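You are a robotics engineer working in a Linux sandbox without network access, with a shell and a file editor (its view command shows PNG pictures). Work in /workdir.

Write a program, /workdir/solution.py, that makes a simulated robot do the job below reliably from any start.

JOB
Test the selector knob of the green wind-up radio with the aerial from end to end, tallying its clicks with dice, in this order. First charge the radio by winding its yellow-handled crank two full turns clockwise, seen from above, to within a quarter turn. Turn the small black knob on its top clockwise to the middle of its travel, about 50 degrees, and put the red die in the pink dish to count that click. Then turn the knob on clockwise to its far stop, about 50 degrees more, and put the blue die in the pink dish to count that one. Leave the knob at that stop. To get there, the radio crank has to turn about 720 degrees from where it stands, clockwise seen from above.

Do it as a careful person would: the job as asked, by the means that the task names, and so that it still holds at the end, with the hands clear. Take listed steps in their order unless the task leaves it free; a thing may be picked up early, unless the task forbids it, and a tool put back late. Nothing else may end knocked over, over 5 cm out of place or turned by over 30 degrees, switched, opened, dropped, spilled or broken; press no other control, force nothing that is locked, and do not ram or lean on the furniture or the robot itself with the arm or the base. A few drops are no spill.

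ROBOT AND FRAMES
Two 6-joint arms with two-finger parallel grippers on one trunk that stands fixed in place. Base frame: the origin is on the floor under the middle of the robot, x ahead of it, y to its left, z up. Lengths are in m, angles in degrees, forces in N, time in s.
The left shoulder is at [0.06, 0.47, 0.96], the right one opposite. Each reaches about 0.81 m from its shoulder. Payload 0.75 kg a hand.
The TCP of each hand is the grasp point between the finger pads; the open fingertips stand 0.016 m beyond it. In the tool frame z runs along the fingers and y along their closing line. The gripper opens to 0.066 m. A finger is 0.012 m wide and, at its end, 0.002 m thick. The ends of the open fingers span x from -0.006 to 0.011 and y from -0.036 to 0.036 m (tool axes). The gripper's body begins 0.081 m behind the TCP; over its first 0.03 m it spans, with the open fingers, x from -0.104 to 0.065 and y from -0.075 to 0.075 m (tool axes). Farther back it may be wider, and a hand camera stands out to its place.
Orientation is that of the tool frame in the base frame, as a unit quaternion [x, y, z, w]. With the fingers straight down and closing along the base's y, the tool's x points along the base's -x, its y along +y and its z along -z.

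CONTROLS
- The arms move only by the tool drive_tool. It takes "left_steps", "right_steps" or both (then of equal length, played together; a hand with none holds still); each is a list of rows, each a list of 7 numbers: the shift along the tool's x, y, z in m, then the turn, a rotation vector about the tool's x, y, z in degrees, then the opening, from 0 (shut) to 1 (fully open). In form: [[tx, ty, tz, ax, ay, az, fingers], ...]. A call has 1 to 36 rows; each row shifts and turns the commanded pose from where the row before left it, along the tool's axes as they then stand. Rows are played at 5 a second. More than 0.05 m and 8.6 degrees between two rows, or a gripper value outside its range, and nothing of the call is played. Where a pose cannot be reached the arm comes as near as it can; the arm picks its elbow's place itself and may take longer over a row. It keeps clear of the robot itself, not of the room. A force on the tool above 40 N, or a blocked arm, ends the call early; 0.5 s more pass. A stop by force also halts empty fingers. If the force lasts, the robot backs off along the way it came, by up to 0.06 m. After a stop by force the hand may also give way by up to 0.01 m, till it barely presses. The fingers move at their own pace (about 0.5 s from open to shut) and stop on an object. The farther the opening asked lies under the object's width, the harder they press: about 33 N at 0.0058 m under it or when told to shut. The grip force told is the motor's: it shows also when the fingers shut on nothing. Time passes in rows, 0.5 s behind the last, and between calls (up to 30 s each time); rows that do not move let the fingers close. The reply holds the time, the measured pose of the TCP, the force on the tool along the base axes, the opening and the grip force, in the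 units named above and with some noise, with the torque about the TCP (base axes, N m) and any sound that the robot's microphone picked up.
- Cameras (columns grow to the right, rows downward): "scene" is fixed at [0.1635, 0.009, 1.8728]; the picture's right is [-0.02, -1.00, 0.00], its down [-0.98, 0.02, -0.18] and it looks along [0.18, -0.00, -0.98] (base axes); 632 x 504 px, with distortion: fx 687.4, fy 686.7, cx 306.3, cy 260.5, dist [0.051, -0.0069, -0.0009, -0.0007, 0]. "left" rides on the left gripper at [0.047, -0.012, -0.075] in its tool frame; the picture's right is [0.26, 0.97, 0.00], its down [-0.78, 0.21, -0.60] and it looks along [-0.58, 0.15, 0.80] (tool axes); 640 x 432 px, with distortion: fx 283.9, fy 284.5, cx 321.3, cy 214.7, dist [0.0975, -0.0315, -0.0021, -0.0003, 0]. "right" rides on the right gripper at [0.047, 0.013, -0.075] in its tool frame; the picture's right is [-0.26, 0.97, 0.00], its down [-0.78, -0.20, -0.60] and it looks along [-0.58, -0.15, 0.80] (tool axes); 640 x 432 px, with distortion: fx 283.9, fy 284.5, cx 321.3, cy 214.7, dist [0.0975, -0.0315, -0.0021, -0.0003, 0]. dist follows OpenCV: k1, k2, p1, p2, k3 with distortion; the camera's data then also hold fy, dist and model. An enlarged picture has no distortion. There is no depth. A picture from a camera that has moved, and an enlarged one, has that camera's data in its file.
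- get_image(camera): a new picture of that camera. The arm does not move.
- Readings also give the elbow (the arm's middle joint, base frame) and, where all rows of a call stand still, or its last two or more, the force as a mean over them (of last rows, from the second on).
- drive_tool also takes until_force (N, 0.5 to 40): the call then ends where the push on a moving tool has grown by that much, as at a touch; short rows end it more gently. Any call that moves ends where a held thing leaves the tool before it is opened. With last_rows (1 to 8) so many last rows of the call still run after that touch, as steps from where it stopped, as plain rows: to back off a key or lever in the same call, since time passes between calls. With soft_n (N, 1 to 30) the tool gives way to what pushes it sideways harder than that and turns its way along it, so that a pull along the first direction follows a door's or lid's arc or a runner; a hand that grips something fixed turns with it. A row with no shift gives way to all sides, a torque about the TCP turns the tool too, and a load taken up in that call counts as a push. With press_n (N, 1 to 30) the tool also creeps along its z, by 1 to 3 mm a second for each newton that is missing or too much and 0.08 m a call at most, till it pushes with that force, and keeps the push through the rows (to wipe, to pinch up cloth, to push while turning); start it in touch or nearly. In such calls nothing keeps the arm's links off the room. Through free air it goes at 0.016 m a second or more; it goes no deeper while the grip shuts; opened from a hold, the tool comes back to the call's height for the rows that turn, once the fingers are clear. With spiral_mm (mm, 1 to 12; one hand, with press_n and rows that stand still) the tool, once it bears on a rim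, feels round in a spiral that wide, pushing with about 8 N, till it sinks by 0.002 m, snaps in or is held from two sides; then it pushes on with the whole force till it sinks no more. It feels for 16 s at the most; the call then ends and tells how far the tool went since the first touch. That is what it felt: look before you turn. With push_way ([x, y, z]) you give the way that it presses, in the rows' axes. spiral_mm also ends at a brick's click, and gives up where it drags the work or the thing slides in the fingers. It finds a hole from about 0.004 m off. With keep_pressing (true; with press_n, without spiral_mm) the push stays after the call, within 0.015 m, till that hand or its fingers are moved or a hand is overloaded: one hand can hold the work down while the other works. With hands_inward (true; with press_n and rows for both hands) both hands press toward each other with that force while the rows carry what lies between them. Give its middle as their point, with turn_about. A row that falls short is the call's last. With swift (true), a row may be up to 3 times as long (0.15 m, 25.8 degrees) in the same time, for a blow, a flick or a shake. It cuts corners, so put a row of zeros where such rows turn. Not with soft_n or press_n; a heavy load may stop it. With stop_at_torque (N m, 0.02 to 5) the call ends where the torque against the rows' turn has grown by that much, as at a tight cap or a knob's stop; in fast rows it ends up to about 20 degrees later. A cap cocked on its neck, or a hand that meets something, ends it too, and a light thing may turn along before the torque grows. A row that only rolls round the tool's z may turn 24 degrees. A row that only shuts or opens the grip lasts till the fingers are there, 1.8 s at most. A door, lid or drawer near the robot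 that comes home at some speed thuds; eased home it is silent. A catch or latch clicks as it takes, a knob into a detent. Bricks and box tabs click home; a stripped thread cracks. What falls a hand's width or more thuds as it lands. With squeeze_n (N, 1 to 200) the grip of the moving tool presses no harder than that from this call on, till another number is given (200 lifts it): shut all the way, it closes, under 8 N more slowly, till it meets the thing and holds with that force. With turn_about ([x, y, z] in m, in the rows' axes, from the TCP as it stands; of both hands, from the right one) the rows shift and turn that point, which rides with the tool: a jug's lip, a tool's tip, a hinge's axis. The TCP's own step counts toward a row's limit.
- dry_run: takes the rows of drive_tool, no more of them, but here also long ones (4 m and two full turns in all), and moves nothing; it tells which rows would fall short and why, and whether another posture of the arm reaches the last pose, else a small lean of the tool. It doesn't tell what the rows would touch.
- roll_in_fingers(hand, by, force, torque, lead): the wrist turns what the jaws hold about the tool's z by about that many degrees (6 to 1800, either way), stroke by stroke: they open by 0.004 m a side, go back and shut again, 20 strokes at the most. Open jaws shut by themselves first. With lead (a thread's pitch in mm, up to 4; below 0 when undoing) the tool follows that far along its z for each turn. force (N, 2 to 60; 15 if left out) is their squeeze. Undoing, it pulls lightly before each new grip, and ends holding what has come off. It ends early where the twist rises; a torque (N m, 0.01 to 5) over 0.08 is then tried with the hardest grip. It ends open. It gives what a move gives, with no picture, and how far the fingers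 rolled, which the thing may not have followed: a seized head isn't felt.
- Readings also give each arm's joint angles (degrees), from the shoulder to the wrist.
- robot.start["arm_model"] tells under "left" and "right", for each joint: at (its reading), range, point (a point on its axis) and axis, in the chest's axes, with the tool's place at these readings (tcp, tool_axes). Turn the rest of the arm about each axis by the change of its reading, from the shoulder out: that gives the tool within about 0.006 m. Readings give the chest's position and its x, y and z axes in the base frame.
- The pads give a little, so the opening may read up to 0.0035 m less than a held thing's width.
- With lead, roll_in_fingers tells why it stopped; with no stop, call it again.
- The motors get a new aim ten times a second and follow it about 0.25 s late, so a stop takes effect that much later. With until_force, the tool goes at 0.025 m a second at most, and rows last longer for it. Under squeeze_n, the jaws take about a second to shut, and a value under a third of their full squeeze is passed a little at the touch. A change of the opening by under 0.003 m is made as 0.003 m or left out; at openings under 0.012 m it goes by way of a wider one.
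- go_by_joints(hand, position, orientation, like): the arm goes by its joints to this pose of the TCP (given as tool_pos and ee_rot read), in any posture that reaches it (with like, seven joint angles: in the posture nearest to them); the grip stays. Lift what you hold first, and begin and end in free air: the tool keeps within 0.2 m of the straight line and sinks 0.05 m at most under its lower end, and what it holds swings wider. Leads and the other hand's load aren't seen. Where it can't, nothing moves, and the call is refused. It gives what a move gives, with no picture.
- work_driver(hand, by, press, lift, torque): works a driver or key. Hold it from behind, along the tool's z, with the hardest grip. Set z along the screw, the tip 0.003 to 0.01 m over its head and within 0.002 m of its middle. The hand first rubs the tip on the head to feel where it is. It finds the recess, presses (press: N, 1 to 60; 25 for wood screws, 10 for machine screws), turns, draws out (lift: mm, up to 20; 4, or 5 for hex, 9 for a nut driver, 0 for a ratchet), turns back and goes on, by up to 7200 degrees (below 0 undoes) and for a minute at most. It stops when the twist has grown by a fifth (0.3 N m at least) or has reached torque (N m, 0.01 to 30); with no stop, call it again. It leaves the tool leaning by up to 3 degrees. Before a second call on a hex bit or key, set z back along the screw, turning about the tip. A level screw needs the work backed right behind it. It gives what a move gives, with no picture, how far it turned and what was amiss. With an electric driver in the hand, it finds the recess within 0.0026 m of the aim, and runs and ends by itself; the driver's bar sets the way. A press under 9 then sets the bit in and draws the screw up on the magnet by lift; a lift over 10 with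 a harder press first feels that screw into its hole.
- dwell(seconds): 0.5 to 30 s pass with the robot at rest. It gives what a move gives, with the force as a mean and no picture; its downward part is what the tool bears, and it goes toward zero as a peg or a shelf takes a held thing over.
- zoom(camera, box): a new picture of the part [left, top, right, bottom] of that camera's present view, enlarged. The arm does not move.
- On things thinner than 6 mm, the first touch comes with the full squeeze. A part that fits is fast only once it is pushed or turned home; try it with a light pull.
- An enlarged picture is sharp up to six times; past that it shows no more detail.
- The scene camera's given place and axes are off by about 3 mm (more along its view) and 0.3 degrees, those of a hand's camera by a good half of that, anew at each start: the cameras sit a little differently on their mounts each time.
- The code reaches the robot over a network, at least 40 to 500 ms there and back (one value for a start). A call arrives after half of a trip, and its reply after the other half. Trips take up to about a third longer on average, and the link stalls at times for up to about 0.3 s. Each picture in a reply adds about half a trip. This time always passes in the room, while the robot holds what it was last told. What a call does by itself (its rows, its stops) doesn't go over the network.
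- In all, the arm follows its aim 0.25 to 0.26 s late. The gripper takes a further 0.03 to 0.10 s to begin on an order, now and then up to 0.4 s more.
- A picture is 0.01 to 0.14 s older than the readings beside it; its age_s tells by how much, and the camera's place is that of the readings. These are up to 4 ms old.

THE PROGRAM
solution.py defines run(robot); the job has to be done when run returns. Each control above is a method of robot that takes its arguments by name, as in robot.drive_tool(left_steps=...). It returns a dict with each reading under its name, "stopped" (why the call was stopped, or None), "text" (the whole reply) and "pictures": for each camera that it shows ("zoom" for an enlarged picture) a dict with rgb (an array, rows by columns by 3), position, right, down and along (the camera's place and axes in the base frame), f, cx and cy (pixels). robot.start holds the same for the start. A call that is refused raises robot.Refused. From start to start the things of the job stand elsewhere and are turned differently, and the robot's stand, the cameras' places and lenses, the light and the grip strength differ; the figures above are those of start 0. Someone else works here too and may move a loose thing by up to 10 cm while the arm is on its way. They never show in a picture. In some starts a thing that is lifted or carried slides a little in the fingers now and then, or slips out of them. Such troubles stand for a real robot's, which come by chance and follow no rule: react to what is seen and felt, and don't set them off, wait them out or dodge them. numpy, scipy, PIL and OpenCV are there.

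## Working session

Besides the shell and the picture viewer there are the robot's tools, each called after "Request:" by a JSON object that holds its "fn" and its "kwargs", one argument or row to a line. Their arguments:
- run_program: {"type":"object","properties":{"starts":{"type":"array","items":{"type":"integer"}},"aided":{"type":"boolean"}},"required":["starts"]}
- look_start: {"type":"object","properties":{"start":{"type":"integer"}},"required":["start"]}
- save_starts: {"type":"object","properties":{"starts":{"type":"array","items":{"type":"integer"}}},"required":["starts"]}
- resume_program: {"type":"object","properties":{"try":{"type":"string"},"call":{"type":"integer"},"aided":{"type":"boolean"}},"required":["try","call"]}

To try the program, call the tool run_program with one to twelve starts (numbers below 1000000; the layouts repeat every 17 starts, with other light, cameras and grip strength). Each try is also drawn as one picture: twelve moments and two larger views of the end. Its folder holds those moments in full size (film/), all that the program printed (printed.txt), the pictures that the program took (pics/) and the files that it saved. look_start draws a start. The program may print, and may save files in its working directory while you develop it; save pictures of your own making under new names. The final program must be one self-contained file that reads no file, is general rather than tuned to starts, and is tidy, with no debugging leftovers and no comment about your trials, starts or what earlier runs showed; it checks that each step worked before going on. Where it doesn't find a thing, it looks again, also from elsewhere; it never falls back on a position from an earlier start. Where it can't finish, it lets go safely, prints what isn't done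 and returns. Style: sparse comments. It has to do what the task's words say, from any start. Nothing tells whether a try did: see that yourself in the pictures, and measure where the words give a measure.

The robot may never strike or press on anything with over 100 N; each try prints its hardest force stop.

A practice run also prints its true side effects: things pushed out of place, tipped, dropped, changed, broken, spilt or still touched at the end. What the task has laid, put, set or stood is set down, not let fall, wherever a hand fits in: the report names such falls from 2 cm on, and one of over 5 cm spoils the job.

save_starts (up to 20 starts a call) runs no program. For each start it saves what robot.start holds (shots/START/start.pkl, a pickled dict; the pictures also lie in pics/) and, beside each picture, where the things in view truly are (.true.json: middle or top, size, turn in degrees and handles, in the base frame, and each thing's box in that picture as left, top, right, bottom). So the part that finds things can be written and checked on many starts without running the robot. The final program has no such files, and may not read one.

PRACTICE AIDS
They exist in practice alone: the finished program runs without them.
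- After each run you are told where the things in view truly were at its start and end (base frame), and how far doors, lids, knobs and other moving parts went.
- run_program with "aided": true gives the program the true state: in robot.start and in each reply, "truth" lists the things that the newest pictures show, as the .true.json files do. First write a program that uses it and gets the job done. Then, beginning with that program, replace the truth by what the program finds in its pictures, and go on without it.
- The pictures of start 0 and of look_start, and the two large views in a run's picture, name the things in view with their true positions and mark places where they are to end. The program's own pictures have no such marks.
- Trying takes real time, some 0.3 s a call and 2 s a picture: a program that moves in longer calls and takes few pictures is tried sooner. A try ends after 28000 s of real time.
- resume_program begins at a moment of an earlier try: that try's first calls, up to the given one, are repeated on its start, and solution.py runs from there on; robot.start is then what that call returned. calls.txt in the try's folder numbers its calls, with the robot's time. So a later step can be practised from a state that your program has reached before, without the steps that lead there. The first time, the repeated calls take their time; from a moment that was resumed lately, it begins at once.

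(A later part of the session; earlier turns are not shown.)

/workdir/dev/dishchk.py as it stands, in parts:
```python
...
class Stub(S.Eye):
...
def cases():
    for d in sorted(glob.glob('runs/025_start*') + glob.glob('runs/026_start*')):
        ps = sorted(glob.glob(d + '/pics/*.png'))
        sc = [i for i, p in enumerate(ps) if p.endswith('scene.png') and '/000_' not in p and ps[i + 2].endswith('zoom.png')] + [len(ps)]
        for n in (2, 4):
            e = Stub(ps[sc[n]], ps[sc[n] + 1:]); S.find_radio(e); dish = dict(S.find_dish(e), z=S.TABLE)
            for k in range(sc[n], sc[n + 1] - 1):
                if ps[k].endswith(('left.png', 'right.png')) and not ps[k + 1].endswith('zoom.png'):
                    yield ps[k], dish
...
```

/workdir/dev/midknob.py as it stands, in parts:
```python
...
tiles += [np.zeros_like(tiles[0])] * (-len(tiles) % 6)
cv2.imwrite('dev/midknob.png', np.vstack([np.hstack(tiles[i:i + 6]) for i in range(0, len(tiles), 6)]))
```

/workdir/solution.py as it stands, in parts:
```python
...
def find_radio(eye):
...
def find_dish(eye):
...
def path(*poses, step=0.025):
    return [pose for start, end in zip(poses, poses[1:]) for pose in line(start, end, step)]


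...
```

Request:
{"fn": "run_program", "kwargs": {
  "starts": [119019,209874,340197,425012,527064,646031,755563,884033]
}}

```text
start 119019: the program ran to its end; ended at 433 s after 234 calls; force stops 0; side effects: none; picture: runs/029_start119019/film.png
truly, at the start (base frame, m): radio crank middle [0.55, -0.155, 0.843], turned to 0.0 degrees (shut 0.0, open 360.0); wind-up radio mode dial middle [0.538, -0.048, 0.829], turned to 0.0 degrees (shut 0.0, open 100.0); number die middle [0.426, 0.041, 0.759], turned -17.0 degrees; sweet dish middle [0.576, 0.103, 0.765], turned 131.0 degrees; number die middle [0.315, 0.103, 0.759], turned -88.0 degrees; tag printer print button middle [0.574, 0.252, 0.788], slid to -0.0 (shut 0.0, open 0.003); plastic drawer tag middle [0.52, 0.29, 0.753], turned -90.0 degrees; tag printer u button middle [0.602, 0.238, 0.788], slid to -0.0 (shut 0.0, open 0.003); wind-up radio middle [0.55, -0.1, 0.85], turned -90.0 degrees; tag printer t button middle [0.602, 0.267, 0.788], slid to -0.0 (shut 0.0, open 0.003); tag printer k button middle [0.628, 0.238, 0.788], slid to -0.0 (shut 0.0, open 0.003); counting coin bank zero button middle [0.695, 0.083, 0.851], slid to -0.0 (shut 0.0, open 0.003); tag printer s button middle [0.602, 0.296, 0.788], slid to -0.0 (shut 0.0, open 0.003); tag printer g button middle [0.628, 0.267, 0.788], slid to -0.0 (shut 0.0, open 0.003); tag printer r button middle [0.602, 0.325, 0.788], slid to -0.0 (shut 0.0, open 0.003); tag printer e button middle [0.628, 0.296, 0.788], slid to -0.0 (shut 0.0, open 0.003)
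truly, at the end (base frame, m): radio crank middle [0.534, -0.162, 0.843], turned to 718.2 degrees (shut 0.0, open 360.0); wind-up radio mode dial middle [0.53, -0.055, 0.829], turned to 100.0 degrees (shut 0.0, open 100.0); number die middle [0.561, 0.101, 0.763], turned -53.0 degrees; sweet dish middle [0.576, 0.103, 0.765], turned 131.0 degrees; number die middle [0.581, 0.08, 0.763], turned -53.0 degrees; colored pencil middle [0.59, 0.714, 0.833], turned 0.0 degrees; colored pencil middle [0.615, 0.671, 0.833], turned 0.0 degrees
truly, parts that move: radio crank turns from 0 (shut) to 360 (open) degrees: 0 at the start, 0 to 718.2 on the way, 718.2 at the end; wind-up radio mode dial turns from 0 (shut) to 100 (open) degrees: 0 at the start, 0 to 100 on the way, 100 at the end; tag printer print button slides from 0 (shut) to 3 (open) mm: -0 at the start, -0 to -0 on the way, -0 at the end; tag printer u button slides from 0 (shut) to 3 (open) mm: -0 at the start, -0 to -0 on the way, -0 at the end; tag printer t button slides from 0 (shut) to 3 (open) mm: -0 at the start, -0 to -0 on the way, -0 at the end; tag printer k button slides from 0 (shut) to 3 (open) mm: -0 at the start, -0 to -0 on the way, -0 at the end; counting coin bank zero button slides from 0 (shut) to 3 (open) mm: -0 at the start, -0 to -0 on the way, -0 at the end; tag printer s button slides from 0 (shut) to 3 (open) mm: -0 at the start, -0 to -0 on the way, -0 at the end
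Done.

start 209874: the program ran to its end; ended at 462 s after 247 calls; force stops 0; side effects: none; picture: runs/029_start209874/film.png
truly, at the start (base frame, m): radio crank middle [0.5, -0.205, 0.843], turned to 0.0 degrees (shut 0.0, open 360.0); wind-up radio mode dial middle [0.488, -0.098, 0.829], turned to 0.0 degrees (shut 0.0, open 100.0); number die middle [0.41, 0.139, 0.759], turned -46.0 degrees; sweet dish middle [0.399, 0.031, 0.765], turned -162.0 degrees; number die middle [0.396, -0.129, 0.759], turned -2.0 degrees; tag printer print button middle [0.524, 0.202, 0.788], slid to -0.0 (shut 0.0, open 0.003); wind-up radio middle [0.5, -0.15, 0.85], turned -90.0 degrees; tag printer u button middle [0.552, 0.188, 0.788], slid to -0.0 (shut 0.0, open 0.003); plastic drawer tag middle [0.47, 0.24, 0.753], turned -90.0 degrees; tag printer t button middle [0.552, 0.217, 0.788], slid to -0.0 (shut 0.0, open 0.003); tag printer k button middle [0.578, 0.188, 0.788], slid to -0.0 (shut 0.0, open 0.003); counting coin bank zero button middle [0.645, 0.033, 0.851], slid to -0.0 (shut 0.0, open 0.003); tag printer s button middle [0.552, 0.246, 0.788], slid to -0.0 (shut 0.0, open 0.003); tag printer g button middle [0.578, 0.217, 0.788], slid to -0.0 (shut 0.0, open 0.003); badge blank middle [0.485, -0.37, 0.753], turned 22.0 degrees; tag printer r button middle [0.552, 0.275, 0.788], slid to -0.0 (shut 0.0, open 0.003)
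truly, at the end (base frame, m): radio crank middle [0.492, -0.209, 0.843], turned to 724.3 degrees (shut 0.0, open 360.0); wind-up radio mode dial middle [0.486, -0.101, 0.829], turned to 100.0 degrees (shut 0.0, open 100.0); number die middle [0.385, 0.047, 0.763], turned -73.0 degrees; sweet dish middle [0.399, 0.031, 0.765], turned -162.0 degrees; number die middle [0.424, 0.031, 0.763], turned 15.0 degrees; badge blank middle [0.485, -0.49, 0.753], turned -19.0 degrees; badge press lever middle [0.693, -0.46, 1.045], turned to -0.0 degrees (shut 0.0, open 60.0)
truly, parts that move: radio crank turns from 0 (shut) to 360 (open) degrees: 0 at the start, 0 to 724.3 on the way, 724.3 at the end; wind-up radio mode dial turns from 0 (shut) to 100 (open) degrees: 0 at the start, 0 to 100 on the way, 100 at the end; tag printer print button slides from 0 (shut) to 3 (open) mm: -0 at the start, -0 to -0 on the way, -0 at the end; tag printer u button slides from 0 (shut) to 3 (open) mm: -0 at the start, -0 to -0 on the way, -0 at the end; tag printer t button slides from 0 (shut) to 3 (open) mm: -0 at the start, -0 to -0 on the way, -0 at the end; tag printer k button slides from 0 (shut) to 3 (open) mm: -0 at the start, -0 to -0 on the way, -0 at the end; counting coin bank zero button slides from 0 (shut) to 3 (open) mm: -0 at the start, -0 to -0 on the way, -0 at the end; tag printer s button slides from 0 (shut) to 3 (open) mm: -0 at the start, -0 to -0 on the way, -0 at the end
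Done.

start 340197: the program ran to its end; ended at 449 s after 230 calls; force stops 0; side effects: none; picture: runs/029_start340197/film.png
truly, at the start (base frame, m): radio crank middle [0.5, -0.155, 0.843], turned to 0.0 degrees (shut 0.0, open 360.0); wind-up radio mode dial middle [0.488, -0.048, 0.829], turned to 0.0 degrees (shut 0.0, open 100.0); number die middle [0.405, 0.255, 0.759], turned -13.0 degrees; sweet dish middle [0.462, 0.082, 0.765], turned -174.0 degrees; number die middle [0.349, -0.023, 0.759], turned 110.0 degrees; tag printer print button middle [0.524, 0.252, 0.788], slid to -0.0 (shut 0.0, open 0.003); tag printer u button middle [0.552, 0.238, 0.788], slid to -0.0 (shut 0.0, open 0.003); plastic drawer tag middle [0.47, 0.29, 0.753], turned -90.0 degrees; tag printer t button middle [0.552, 0.267, 0.788], slid to -0.0 (shut 0.0, open 0.003); tag printer s button middle [0.552, 0.296, 0.788], slid to -0.0 (shut 0.0, open 0.003); tag printer k button middle [0.578, 0.238, 0.788], slid to -0.0 (shut 0.0, open 0.003); tag printer g button middle [0.578, 0.267, 0.788], slid to -0.0 (shut 0.0, open 0.003); tag printer r button middle [0.552, 0.325, 0.788], slid to -0.0 (shut 0.0, open 0.003); tag printer e button middle [0.578, 0.296, 0.788], slid to -0.0 (shut 0.0, open 0.003); tag printer clear button middle [0.524, 0.368, 0.788], slid to -0.0 (shut 0.0, open 0.003); counting coin bank zero button middle [0.645, 0.083, 0.851], slid to -0.0 (shut 0.0, open 0.003)
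truly, at the end (base frame, m): radio crank middle [0.489, -0.163, 0.843], turned to 720.6 degrees (shut 0.0, open 360.0); wind-up radio mode dial middle [0.483, -0.056, 0.829], turned to 100.0 degrees (shut 0.0, open 100.0); number die middle [0.451, 0.096, 0.763], turned -84.0 degrees; sweet dish middle [0.462, 0.082, 0.765], turned -174.0 degrees; number die middle [0.47, 0.065, 0.763], turned 117.0 degrees; block battery middle [0.485, 0.465, 0.758], turned -90.0 degrees; badge blank middle [0.485, -0.44, 0.753], turned -19.0 degrees
truly, parts that move: radio crank turns from 0 (shut) to 360 (open) degrees: 0 at the start, -1 to 720.6 on the way, 720.6 at the end; wind-up radio mode dial turns from 0 (shut) to 100 (open) degrees: 0 at the start, 0 to 100 on the way, 100 at the end; tag printer print button slides from 0 (shut) to 3 (open) mm: -0 at the start, -0 to -0 on the way, -0 at the end; tag printer u button slides from 0 (shut) to 3 (open) mm: -0 at the start, -0 to -0 on the way, -0 at the end; tag printer t button slides from 0 (shut) to 3 (open) mm: -0 at the start, -0 to -0 on the way, -0 at the end; tag printer s button slides from 0 (shut) to 3 (open) mm: -0 at the start, -0 to -0 on the way, -0 at the end; tag printer k button slides from 0 (shut) to 3 (open) mm: -0 at the start, -0 to -0 on the way, -0 at the end; tag printer g button slides from 0 (shut) to 3 (open) mm: -0 at the start, -0 to -0 on the way, -0 at the end
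Done.

start 425012: the program ran to its end; ended at 512 s after 235 calls; force stops 0; side effects: none; picture: runs/029_start425012/film.png
truly, at the start (base frame, m): radio crank middle [0.5, -0.155, 0.843], turned to 0.0 degrees (shut 0.0, open 360.0); wind-up radio mode dial middle [0.488, -0.048, 0.829], turned to 0.0 degrees (shut 0.0, open 100.0); number die middle [0.359, 0.178, 0.759], turned -130.0 degrees; sweet dish middle [0.451, 0.14, 0.765], turned 82.0 degrees; number die middle [0.407, 0.046, 0.759], turned 179.0 degrees; wind-up radio middle [0.5, -0.1, 0.85], turned -90.0 degrees; tag printer print button middle [0.524, 0.252, 0.788], slid to -0.0 (shut 0.0, open 0.003); tag printer u button middle [0.552, 0.238, 0.788], slid to -0.0 (shut 0.0, open 0.003); tag printer t button middle [0.552, 0.267, 0.788], slid to -0.0 (shut 0.0, open 0.003); tag printer s button middle [0.552, 0.296, 0.788], slid to -0.0 (shut 0.0, open 0.003); plastic drawer tag middle [0.47, 0.29, 0.753], turned -90.0 degrees; tag printer k button middle [0.578, 0.238, 0.788], slid to -0.0 (shut 0.0, open 0.003); tag printer r button middle [0.552, 0.325, 0.788], slid to -0.0 (shut 0.0, open 0.003); tag printer g button middle [0.578, 0.267, 0.788], slid to -0.0 (shut 0.0, open 0.003); tag printer e button middle [0.578, 0.296, 0.788], slid to -0.0 (shut 0.0, open 0.003); tag printer clear button middle [0.524, 0.368, 0.788], slid to -0.0 (shut 0.0, open 0.003)
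truly, at the end (base frame, m): radio crank middle [0.489, -0.16, 0.843], turned to 717.8 degrees (shut 0.0, open 360.0); wind-up radio mode dial middle [0.484, -0.053, 0.829], turned to 100.0 degrees (shut 0.0, open 100.0); number die middle [0.47, 0.127, 0.763], turned -110.0 degrees; sweet dish middle [0.455, 0.136, 0.765], turned 82.0 degrees; number die middle [0.44, 0.149, 0.763], turned -111.0 degrees; block battery middle [0.485, 0.465, 0.758], turned -90.0 degrees; block battery middle [0.535, 0.465, 0.758], turned -90.0 degrees; badge blank middle [0.485, -0.44, 0.753], turned -19.0 degrees
truly, parts that move: radio crank turns from 0 (shut) to 360 (open) degrees: 0 at the start, 0 to 717.8 on the way, 717.8 at the end; wind-up radio mode dial turns from 0 (shut) to 100 (open) degrees: 0 at the start, 0 to 100 on the way, 100 at the end; tag printer print button slides from 0 (shut) to 3 (open) mm: -0 at the start, -0 to -0 on the way, -0 at the end; tag printer u button slides from 0 (shut) to 3 (open) mm: -0 at the start, -0 to -0 on the way, -0 at the end; tag printer t button slides from 0 (shut) to 3 (open) mm: -0 at the start, -0 to -0 on the way, -0 at the end; tag printer s button slides from 0 (shut) to 3 (open) mm: -0 at the start, -0 to -0 on the way, -0 at the end; tag printer k button slides from 0 (shut) to 3 (open) mm: -0 at the start, -0 to -0 on the way, -0 at the end; tag printer r button slides from 0 (shut) to 3 (open) mm: -0 at the start, -0 to -0 on the way, -0 at the end
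Done.

start 527064: the program ran to its end; ended at 513 s after 237 calls; force stops 0; side effects: none; picture: runs/029_start527064/film.png
truly, at the start (base frame, m): radio crank middle [0.5, -0.155, 0.843], turned to 0.0 degrees (shut 0.0, open 360.0); wind-up radio mode dial middle [0.488, -0.048, 0.829], turned to 0.0 degrees (shut 0.0, open 100.0); number die middle [0.325, 0.044, 0.759], turned -129.0 degrees; sweet dish middle [0.49, 0.068, 0.765], turned -142.0 degrees; number die middle [0.384, -0.046, 0.759], turned 138.0 degrees; tag printer print button middle [0.524, 0.252, 0.788], slid to -0.0 (shut 0.0, open 0.003); tag printer u button middle [0.552, 0.238, 0.788], slid to -0.0 (shut 0.0, open 0.003); counting coin bank zero button middle [0.645, 0.083, 0.851], slid to -0.0 (shut 0.0, open 0.003); tag printer t button middle [0.552, 0.267, 0.788], slid to -0.0 (shut 0.0, open 0.003); tag printer k button middle [0.578, 0.238, 0.788], slid to -0.0 (shut 0.0, open 0.003); plastic drawer tag middle [0.47, 0.29, 0.753], turned -90.0 degrees; tag printer g button middle [0.578, 0.267, 0.788], slid to -0.0 (shut 0.0, open 0.003); tag printer s button middle [0.552, 0.296, 0.788], slid to -0.0 (shut 0.0, open 0.003); tag printer e button middle [0.578, 0.296, 0.788], slid to -0.0 (shut 0.0, open 0.003); wind-up radio middle [0.5, -0.1, 0.85], turned -90.0 degrees; tag printer d button middle [0.578, 0.325, 0.788], slid to -0.0 (shut 0.0, open 0.003)
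truly, at the end (base frame, m): radio crank middle [0.488, -0.159, 0.843], turned to 720.1 degrees (shut 0.0, open 360.0); wind-up radio mode dial middle [0.485, -0.052, 0.829], turned to 100.0 degrees (shut 0.0, open 100.0); number die middle [0.508, 0.06, 0.763], turned -133.0 degrees; sweet dish middle [0.492, 0.066, 0.765], turned -142.0 degrees; number die middle [0.471, 0.074, 0.763], turned 137.0 degrees; block battery middle [0.485, 0.465, 0.758], turned -90.0 degrees; block battery middle [0.535, 0.465, 0.758], turned -90.0 degrees; badge blank middle [0.485, -0.44, 0.753], turned -19.0 degrees
truly, parts that move: radio crank turns from 0 (shut) to 360 (open) degrees: 0 at the start, -0.2 to 720.1 on the way, 720.1 at the end; wind-up radio mode dial turns from 0 (shut) to 100 (open) degrees: 0 at the start, 0 to 100 on the way, 100 at the end; tag printer print button slides from 0 (shut) to 3 (open) mm: -0 at the start, -0 to -0 on the way, -0 at the end; tag printer u button slides from 0 (shut) to 3 (open) mm: -0 at the start, -0 to -0 on the way, -0 at the end; counting coin bank zero button slides from 0 (shut) to 3 (open) mm: -0 at the start, -0 to -0 on the way, -0 at the end; tag printer t button slides from 0 (shut) to 3 (open) mm: -0 at the start, -0 to -0 on the way, -0 at the end; tag printer k button slides from 0 (shut) to 3 (open) mm: -0 at the start, -0 to -0 on the way, -0 at the end; tag printer g button slides from 0 (shut) to 3 (open) mm: -0 at the start, -0 to -0 on the way, -0 at the end
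Done.

start 646031: the program ran to its end; ended at 481 s after 242 calls; force stops 0; side effects: none; picture: runs/029_start646031/film.png
truly, at the start (base frame, m): radio crank middle [0.5, -0.205, 0.843], turned to 0.0 degrees (shut 0.0, open 360.0); wind-up radio mode dial middle [0.488, -0.098, 0.829], turned to 0.0 degrees (shut 0.0, open 100.0); number die middle [0.434, 0.171, 0.759], turned -119.0 degrees; sweet dish middle [0.524, 0.049, 0.765], turned 146.0 degrees; number die middle [0.414, 0.11, 0.759], turned 37.0 degrees; tag printer print button middle [0.524, 0.202, 0.788], slid to -0.0 (shut 0.0, open 0.003); tag printer u button middle [0.552, 0.188, 0.788], slid to -0.0 (shut 0.0, open 0.003); plastic drawer tag middle [0.47, 0.24, 0.753], turned -90.0 degrees; tag printer t button middle [0.552, 0.217, 0.788], slid to -0.0 (shut 0.0, open 0.003); tag printer s button middle [0.552, 0.246, 0.788], slid to -0.0 (shut 0.0, open 0.003); tag printer k button middle [0.578, 0.188, 0.788], slid to -0.0 (shut 0.0, open 0.003); wind-up radio middle [0.5, -0.15, 0.85], turned -90.0 degrees; tag printer g button middle [0.578, 0.217, 0.788], slid to -0.0 (shut 0.0, open 0.003); tag printer r button middle [0.552, 0.275, 0.788], slid to -0.0 (shut 0.0, open 0.003); tag printer clear button middle [0.524, 0.318, 0.788], slid to -0.0 (shut 0.0, open 0.003); tag printer e button middle [0.578, 0.246, 0.788], slid to -0.0 (shut 0.0, open 0.003)
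truly, at the end (base frame, m): radio crank middle [0.48, -0.214, 0.843], turned to 720.7 degrees (shut 0.0, open 360.0); wind-up radio mode dial middle [0.48, -0.107, 0.829], turned to 100.0 degrees (shut 0.0, open 100.0); number die middle [0.524, 0.06, 0.763], turned -112.0 degrees; sweet dish middle [0.524, 0.049, 0.765], turned 146.0 degrees; number die middle [0.545, 0.034, 0.763], turned 48.0 degrees; badge press lever middle [0.693, -0.46, 1.045], turned to -0.0 degrees (shut 0.0, open 60.0)
truly, parts that move: radio crank turns from 0 (shut) to 360 (open) degrees: 0 at the start, -1.2 to 720.7 on the way, 720.7 at the end; wind-up radio mode dial turns from 0 (shut) to 100 (open) degrees: 0 at the start, 0 to 100 on the way, 100 at the end; tag printer print button slides from 0 (shut) to 3 (open) mm: -0 at the start, -0 to -0 on the way, -0 at the end; tag printer u button slides from 0 (shut) to 3 (open) mm: -0 at the start, -0 to -0 on the way, -0 at the end; tag printer t button slides from 0 (shut) to 3 (open) mm: -0 at the start, -0 to -0 on the way, -0 at the end; tag printer s button slides from 0 (shut) to 3 (open) mm: -0 at the start, -0 to -0 on the way, -0 at the end; tag printer k button slides from 0 (shut) to 3 (open) mm: -0 at the start, -0 to -0 on the way, -0 at the end; tag printer g button slides from 0 (shut) to 3 (open) mm: -0 at the start, -0 to -0 on the way, -0 at the end
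Done.

start 755563: the program ran to its end; ended at 478 s after 238 calls; force stops 0; side effects: none; picture: runs/029_start755563/film.png
truly, at the start (base frame, m): radio crank middle [0.5, -0.155, 0.843], turned to 0.0 degrees (shut 0.0, open 360.0); wind-up radio mode dial middle [0.488, -0.048, 0.829], turned to 0.0 degrees (shut 0.0, open 100.0); number die middle [0.391, 0.125, 0.759], turned 15.0 degrees; sweet dish middle [0.511, 0.1, 0.765], turned 94.0 degrees; number die middle [0.336, 0.057, 0.759], turned 44.0 degrees; wind-up radio middle [0.5, -0.1, 0.85], turned -90.0 degrees; tag printer print button middle [0.524, 0.252, 0.788], slid to -0.0 (shut 0.0, open 0.003); tag printer u button middle [0.552, 0.238, 0.788], slid to -0.0 (shut 0.0, open 0.003); plastic drawer tag middle [0.47, 0.29, 0.753], turned -90.0 degrees; counting coin bank zero button middle [0.645, 0.083, 0.851], slid to -0.0 (shut 0.0, open 0.003); tag printer t button middle [0.552, 0.267, 0.788], slid to -0.0 (shut 0.0, open 0.003); tag printer k button middle [0.578, 0.238, 0.788], slid to -0.0 (shut 0.0, open 0.003); tag printer s button middle [0.552, 0.296, 0.788], slid to -0.0 (shut 0.0, open 0.003); tag printer g button middle [0.578, 0.267, 0.788], slid to -0.0 (shut 0.0, open 0.003); tag printer r button middle [0.552, 0.325, 0.788], slid to -0.0 (shut 0.0, open 0.003); tag printer e button middle [0.578, 0.296, 0.788], slid to -0.0 (shut 0.0, open 0.003)
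truly, at the end (base frame, m): radio crank middle [0.492, -0.158, 0.843], turned to 722.5 degrees (shut 0.0, open 360.0); wind-up radio mode dial middle [0.485, -0.051, 0.829], turned to 100.0 degrees (shut 0.0, open 100.0); number die middle [0.493, 0.106, 0.763], turned 91.0 degrees; sweet dish middle [0.511, 0.1, 0.765], turned 94.0 degrees; number die middle [0.529, 0.095, 0.763], turned 71.0 degrees; quarter coin middle [0.3, 0.778, 0.755], turned -84.0 degrees; nickel coin middle [0.336, 0.778, 0.755], turned 87.0 degrees; quarter coin middle [0.264, 0.778, 0.755], turned 94.0 degrees; coin dish middle [0.3, 0.8, 0.757], turned 0.0 degrees; penny coin middle [0.3, 0.822, 0.755], turned -136.0 degrees; nickel coin middle [0.336, 0.822, 0.755], turned 16.0 degrees; battery tester test button middle [0.527, 0.56, 0.778], slid to -0.0 (shut 0.0, open 0.003); battery tester middle [0.565, 0.56, 0.767], turned -90.0 degrees; block battery middle [0.485, 0.465, 0.758], turned -90.0 degrees
truly, parts that move: radio crank turns from 0 (shut) to 360 (open) degrees: 0 at the start, 0 to 722.6 on the way, 722.5 at the end; wind-up radio mode dial turns from 0 (shut) to 100 (open) degrees: 0 at the start, 0 to 100 on the way, 100 at the end; tag printer print button slides from 0 (shut) to 3 (open) mm: -0 at the start, -0 to -0 on the way, -0 at the end; tag printer u button slides from 0 (shut) to 3 (open) mm: -0 at the start, -0 to -0 on the way, -0 at the end; counting coin bank zero button slides from 0 (shut) to 3 (open) mm: -0 at the start, -0 to -0 on the way, -0 at the end; tag printer t button slides from 0 (shut) to 3 (open) mm: -0 at the start, -0 to -0 on the way, -0 at the end; tag printer k button slides from 0 (shut) to 3 (open) mm: -0 at the start, -0 to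 -0 on the way, -0 at the end; tag printer s button slides from 0 (shut) to 3 (open) mm: -0 at the start, -0 to -0 on the way, -0 at the end
Done.

start 884033: the program ran to its end; ended at 473 s after 246 calls; force stops 0; side effects: none; picture: runs/029_start884033/film.png
truly, at the start (base frame, m): radio crank middle [0.5, -0.155, 0.843], turned to 0.0 degrees (shut 0.0, open 360.0); wind-up radio mode dial middle [0.488, -0.048, 0.829], turned to 0.0 degrees (shut 0.0, open 100.0); number die middle [0.329, 0.069, 0.759], turned 8.0 degrees; sweet dish middle [0.421, 0.151, 0.765], turned -178.0 degrees; number die middle [0.241, 0.036, 0.759], turned -173.0 degrees; tag printer print button middle [0.524, 0.252, 0.788], slid to -0.0 (shut 0.0, open 0.003); tag printer u button middle [0.552, 0.238, 0.788], slid to -0.0 (shut 0.0, open 0.003); plastic drawer tag middle [0.47, 0.29, 0.753], turned -90.0 degrees; tag printer t button middle [0.552, 0.267, 0.788], slid to -0.0 (shut 0.0, open 0.003); tag printer s button middle [0.552, 0.296, 0.788], slid to -0.0 (shut 0.0, open 0.003); tag printer k button middle [0.578, 0.238, 0.788], slid to -0.0 (shut 0.0, open 0.003); tag printer g button middle [0.578, 0.267, 0.788], slid to -0.0 (shut 0.0, open 0.003); tag printer r button middle [0.552, 0.325, 0.788], slid to -0.0 (shut 0.0, open 0.003); tag printer e button middle [0.578, 0.296, 0.788], slid to -0.0 (shut 0.0, open 0.003); tag printer clear button middle [0.524, 0.368, 0.788], slid to -0.0 (shut 0.0, open 0.003); tag printer o button middle [0.552, 0.354, 0.788], slid to -0.0 (shut 0.0, open 0.003)
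truly, at the end (base frame, m): radio crank middle [0.494, -0.158, 0.843], turned to 720.7 degrees (shut 0.0, open 360.0); wind-up radio mode dial middle [0.486, -0.051, 0.829], turned to 100.0 degrees (shut 0.0, open 100.0); number die middle [0.437, 0.142, 0.763], turned 88.0 degrees; sweet dish middle [0.421, 0.151, 0.765], turned -178.0 degrees; number die middle [0.406, 0.155, 0.763], turned -92.0 degrees; badge blank middle [0.485, -0.44, 0.753], turned -19.0 degrees
truly, parts that move: radio crank turns from 0 (shut) to 360 (open) degrees: 0 at the start, -0.3 to 720.7 on the way, 720.7 at the end; wind-up radio mode dial turns from 0 (shut) to 100 (open) degrees: 0 at the start, 0 to 100 on the way, 100 at the end; tag printer print button slides from 0 (shut) to 3 (open) mm: -0 at the start, -0 to -0 on the way, -0 at the end; tag printer u button slides from 0 (shut) to 3 (open) mm: -0 at the start, -0 to -0 on the way, -0 at the end; tag printer t button slides from 0 (shut) to 3 (open) mm: -0 at the start, -0 to -0 on the way, -0 at the end; tag printer s button slides from 0 (shut) to 3 (open) mm: -0 at the start, -0 to -0 on the way, -0 at the end; tag printer k button slides from 0 (shut) to 3 (open) mm: -0 at the start, -0 to -0 on the way, -0 at the end; tag printer g button slides from 0 (shut) to 3 (open) mm: -0 at the start, -0 to -0 on the way, -0 at the end
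Done.
```

```bash
cd /workdir && export OMP_NUM_THREADS=1 OPENBLAS_NUM_THREADS=1 PYTHONDONTWRITEBYTECODE=1
for d in runs/028_start* runs/029_start*; do echo "$d same=$(cmp -s $d/solution.py solution.py && echo y || echo n) go_by_joints_at=$(grep go_by_joints $d/calls.txt | awk '{printf "%s ", $1}') printed=$(tr '\n' '|' < $d/printed.txt)"; done
sed -e "s/025_start/028_start/; s/026_start/029_start/; s/d\[-4:\]/d.split('start')[1]/g; s/midknob.png/midknob_b.png/" dev/midknob.py > dev/midknob_b.py && python3 dev/midknob_b.py
python3 - <<'E'
import sys, glob
sys.path.insert(0, 'dev'); sys.path.insert(0, '.')
import numpy as np, cv2
from dishchk import Stub, S
for d in ('runs/029_start425012', 'runs/029_start527064'):
    ps = sorted(glob.glob(d + '/pics/*.png'))
    sc = [i for i, p in enumerate(ps) if p.endswith('scene.png') and '/000_' not in p]
    out = []
    for i in sc:
        e = Stub(ps[i], ps[i + 1:]); S.find_radio(e); x = S.find_dish(e); out.append((round(float(x['x']), 4), round(float(x['y']), 4)))
    print(d, out)
t = []
for d in sorted(glob.glob('runs/028_start*') + glob.glob('runs/029_start*')):
    im = cv2.imread(d + '/film.png'); h, w = im.shape[:2]
    c = cv2.resize(im[int(h * 0.6):, :w // 2], (400, 250), interpolation=cv2.INTER_AREA)
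    cv2.putText(c, d.split('start')[1], (4, 16), 0, 0.55, (255, 255, 255), 2); t.append(c)
t += [np.zeros_like(t[0])] * (-len(t) % 4)
cv2.imwrite('dev/ends_b.png', np.vstack([np.hstack(t[i:i + 4]) for i in range(0, len(t), 4)]))
E
md5sum solution.py
```

```text
runs/028_start104728 same=y go_by_joints_at=3 6  printed=Done.|
runs/028_start20400 same=y go_by_joints_at=2 3  printed=Done.|
runs/028_start31009 same=y go_by_joints_at=3 6  printed=Done.|
runs/028_start45707 same=y go_by_joints_at=3 5  printed=Done.|
runs/028_start58007 same=y go_by_joints_at=2 5  printed=Done.|
runs/028_start62734 same=y go_by_joints_at=3 5  printed=Done.|
runs/028_start77015 same=y go_by_joints_at=3 5  printed=Done.|
runs/028_start83646 same=y go_by_joints_at=3 4  printed=Done.|
runs/028_start99117 same=y go_by_joints_at=3 6  printed=Done.|
runs/029_start119019 same=y go_by_joints_at=3 4  printed=Done.|
runs/029_start209874 same=y go_by_joints_at=3 5  printed=Done.|
runs/029_start340197 same=y go_by_joints_at=2 5  printed=Done.|
runs/029_start425012 same=y go_by_joints_at=2 5  printed=Done.|
runs/029_start527064 same=y go_by_joints_at=3 5  printed=Done.|
runs/029_start646031 same=y go_by_joints_at=3 6  printed=Done.|
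runs/029_start755563 same=y go_by_joints_at=3 6  printed=Done.|
runs/029_start884033 same=y go_by_joints_at=2 5  printed=Done.|
104728 knob at surveys [-2, -2, 49, 49, 99] twists [1, 1] radio turned -2.9 shifted 3 mm
20400 knob at surveys [-1, -1, 45, 45, 99] twists [1, 1] radio turned -3.7 shifted 7 mm
31009 knob at surveys [-3, -3, 45, 44, 97] twists [1, 1] radio turned -9.1 shifted 11 mm
45707 knob at surveys [0, 0, 51, 51, 99] twists [1, 1] radio turned -5.1 shifted 13 mm
58007 knob at surveys [0, 0, 50, 50, 99] twists [1, 1] radio turned -10.3 shifted 12 mm
62734 knob at surveys [-2, -2, 51, 51, 99] twists [1, 1] radio turned -4.2 shifted 13 mm
77015 knob at surveys [-3, -3, 49, 48, 99] twists [1, 1] radio turned -4.7 shifted 10 mm
83646 knob at surveys [2, 1, 54, 54, 99] twists [1, 1] radio turned -7.7 shifted 15 mm
99117 knob at surveys [-1, -1, 51, 51, 99] twists [1, 1] radio turned -3.0 shifted 4 mm
119019 knob at surveys [2, 2, 89, 89, 100] twists [1, 1] radio turned -4.6 shifted 13 mm
209874 knob at surveys [0, 0, 51, 51, 100] twists [1, 1] radio turned -2.4 shifted 6 mm
340197 knob at surveys [-1, 0, 50, 50, 99] twists [1, 1] radio turned -3.0 shifted 11 mm
425012 knob at surveys [0, 0, 49, 49, 97] twists [1, 1] radio turned -4.2 shifted 10 mm
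527064 knob at surveys [2, 2, 49, 49, 95] twists [1, 1] radio turned -4.7 shifted 9 mm
646031 knob at surveys [-2, -2, 50, 50, 99] twists [1, 1] radio turned -6.2 shifted 17 mm
755563 knob at surveys [-2, -2, 49, 49, 99] twists [1, 1] radio turned -2.1 shifted 6 mm
884033 knob at surveys [0, 0, 52, 52, 100] twists [1, 1] radio turned -2.3 shifted 6 mm
runs/029_start425012 [(0.448, 0.1331), (0.448, 0.1331), (0.448, 0.1331), (0.448, 0.1331), (0.448, 0.1331)]
runs/029_start527064 [(0.4905, 0.0719), (0.4905, 0.0719), (0.4905, 0.0719), (0.4905, 0.0719), (0.4905, 0.0719)]
5f1572cfc65ccd12c4f8cb3cecdc37da  solution.py
```

View /workdir/dev/midknob_b.png

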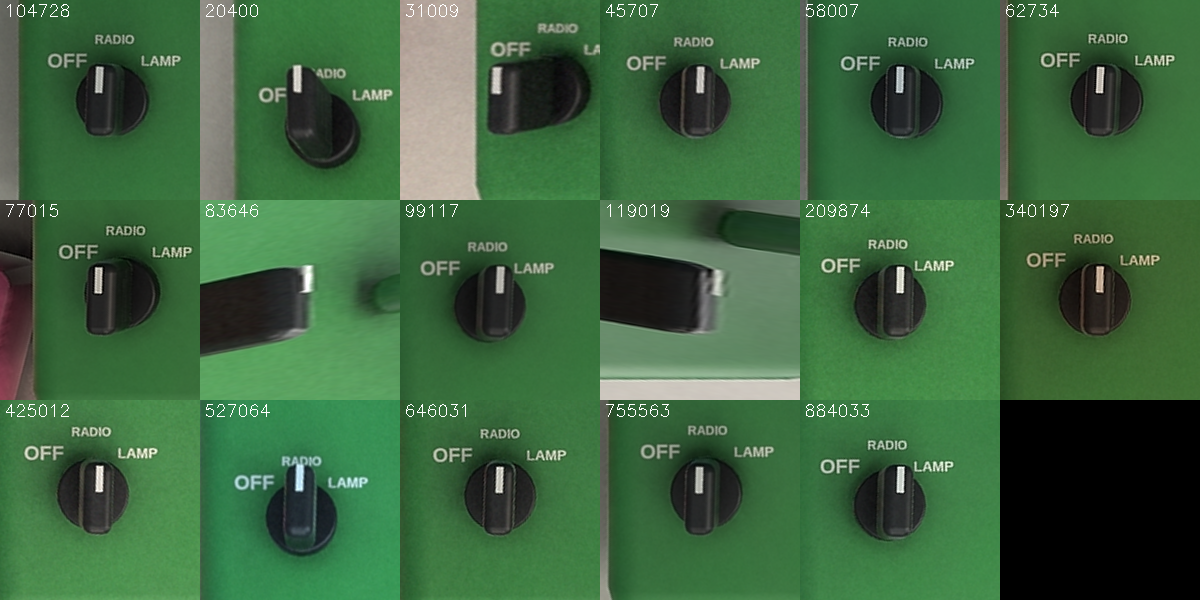

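View /workdir/dev/ends_b.png

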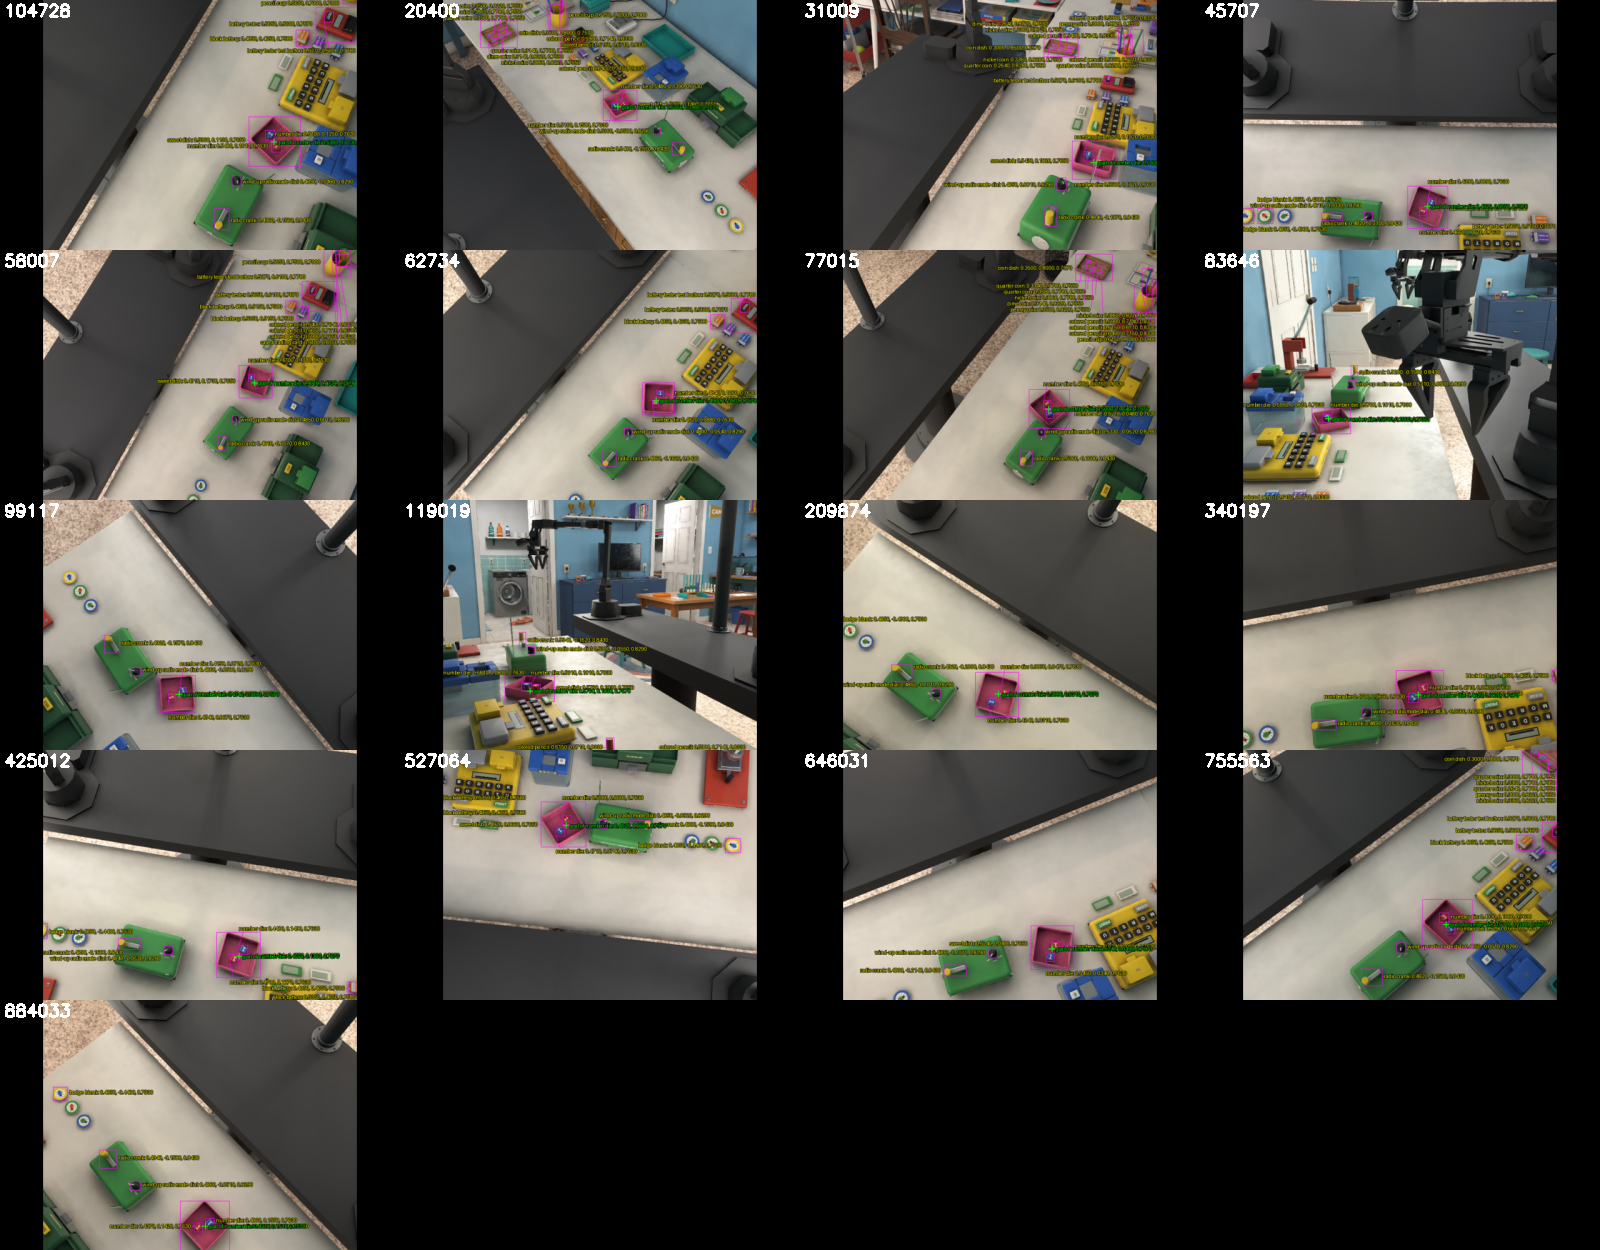

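```bash
cd /workdir && python3 - <<'E'
import glob, cv2, numpy as np
ps = sorted(glob.glob('runs/029_start119019/pics/*.png'))
sc = [i for i, p in enumerate(ps) if p.endswith('scene.png') and '/000_' not in p]
z = [p for a in (1, 3) for k, p in enumerate(ps) if sc[a] < k < sc[a + 1] and p.endswith('zoom.png') and not ps[k - 1].endswith(('zoom.png', 'scene.png'))]
print(z)
t = []
for p, n in zip(z, ('before 1st turn', 'after 1st turn', 'after red die', 'after 2nd turn')):
    im = cv2.resize(cv2.imread(p), (360, 243), interpolation=cv2.INTER_AREA); cv2.putText(im, n, (4, 16), 0, 0.55, (255, 255, 255), 2); t.append(im)
cv2.imwrite('dev/knob119019.png', np.hstack(t))
E
```

```text
['runs/029_start119019/pics/155_zoom.png', 'runs/029_start119019/pics/172_zoom.png', 'runs/029_start119019/pics/218_zoom.png', 'runs/029_start119019/pics/234_zoom.png']
```

View /workdir/dev/knob119019.png

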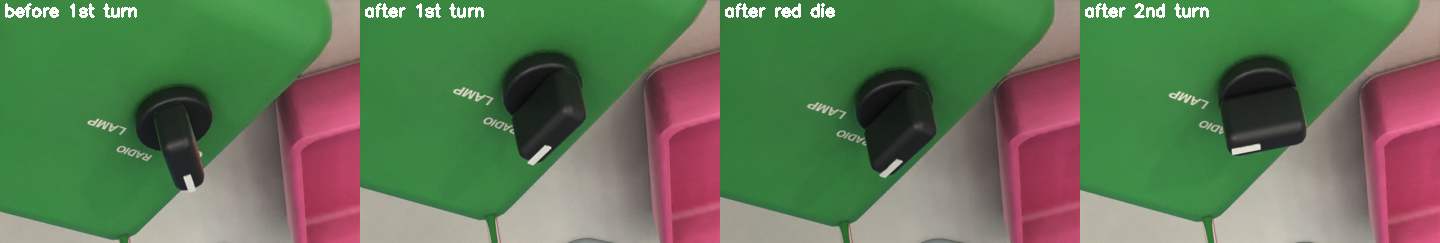

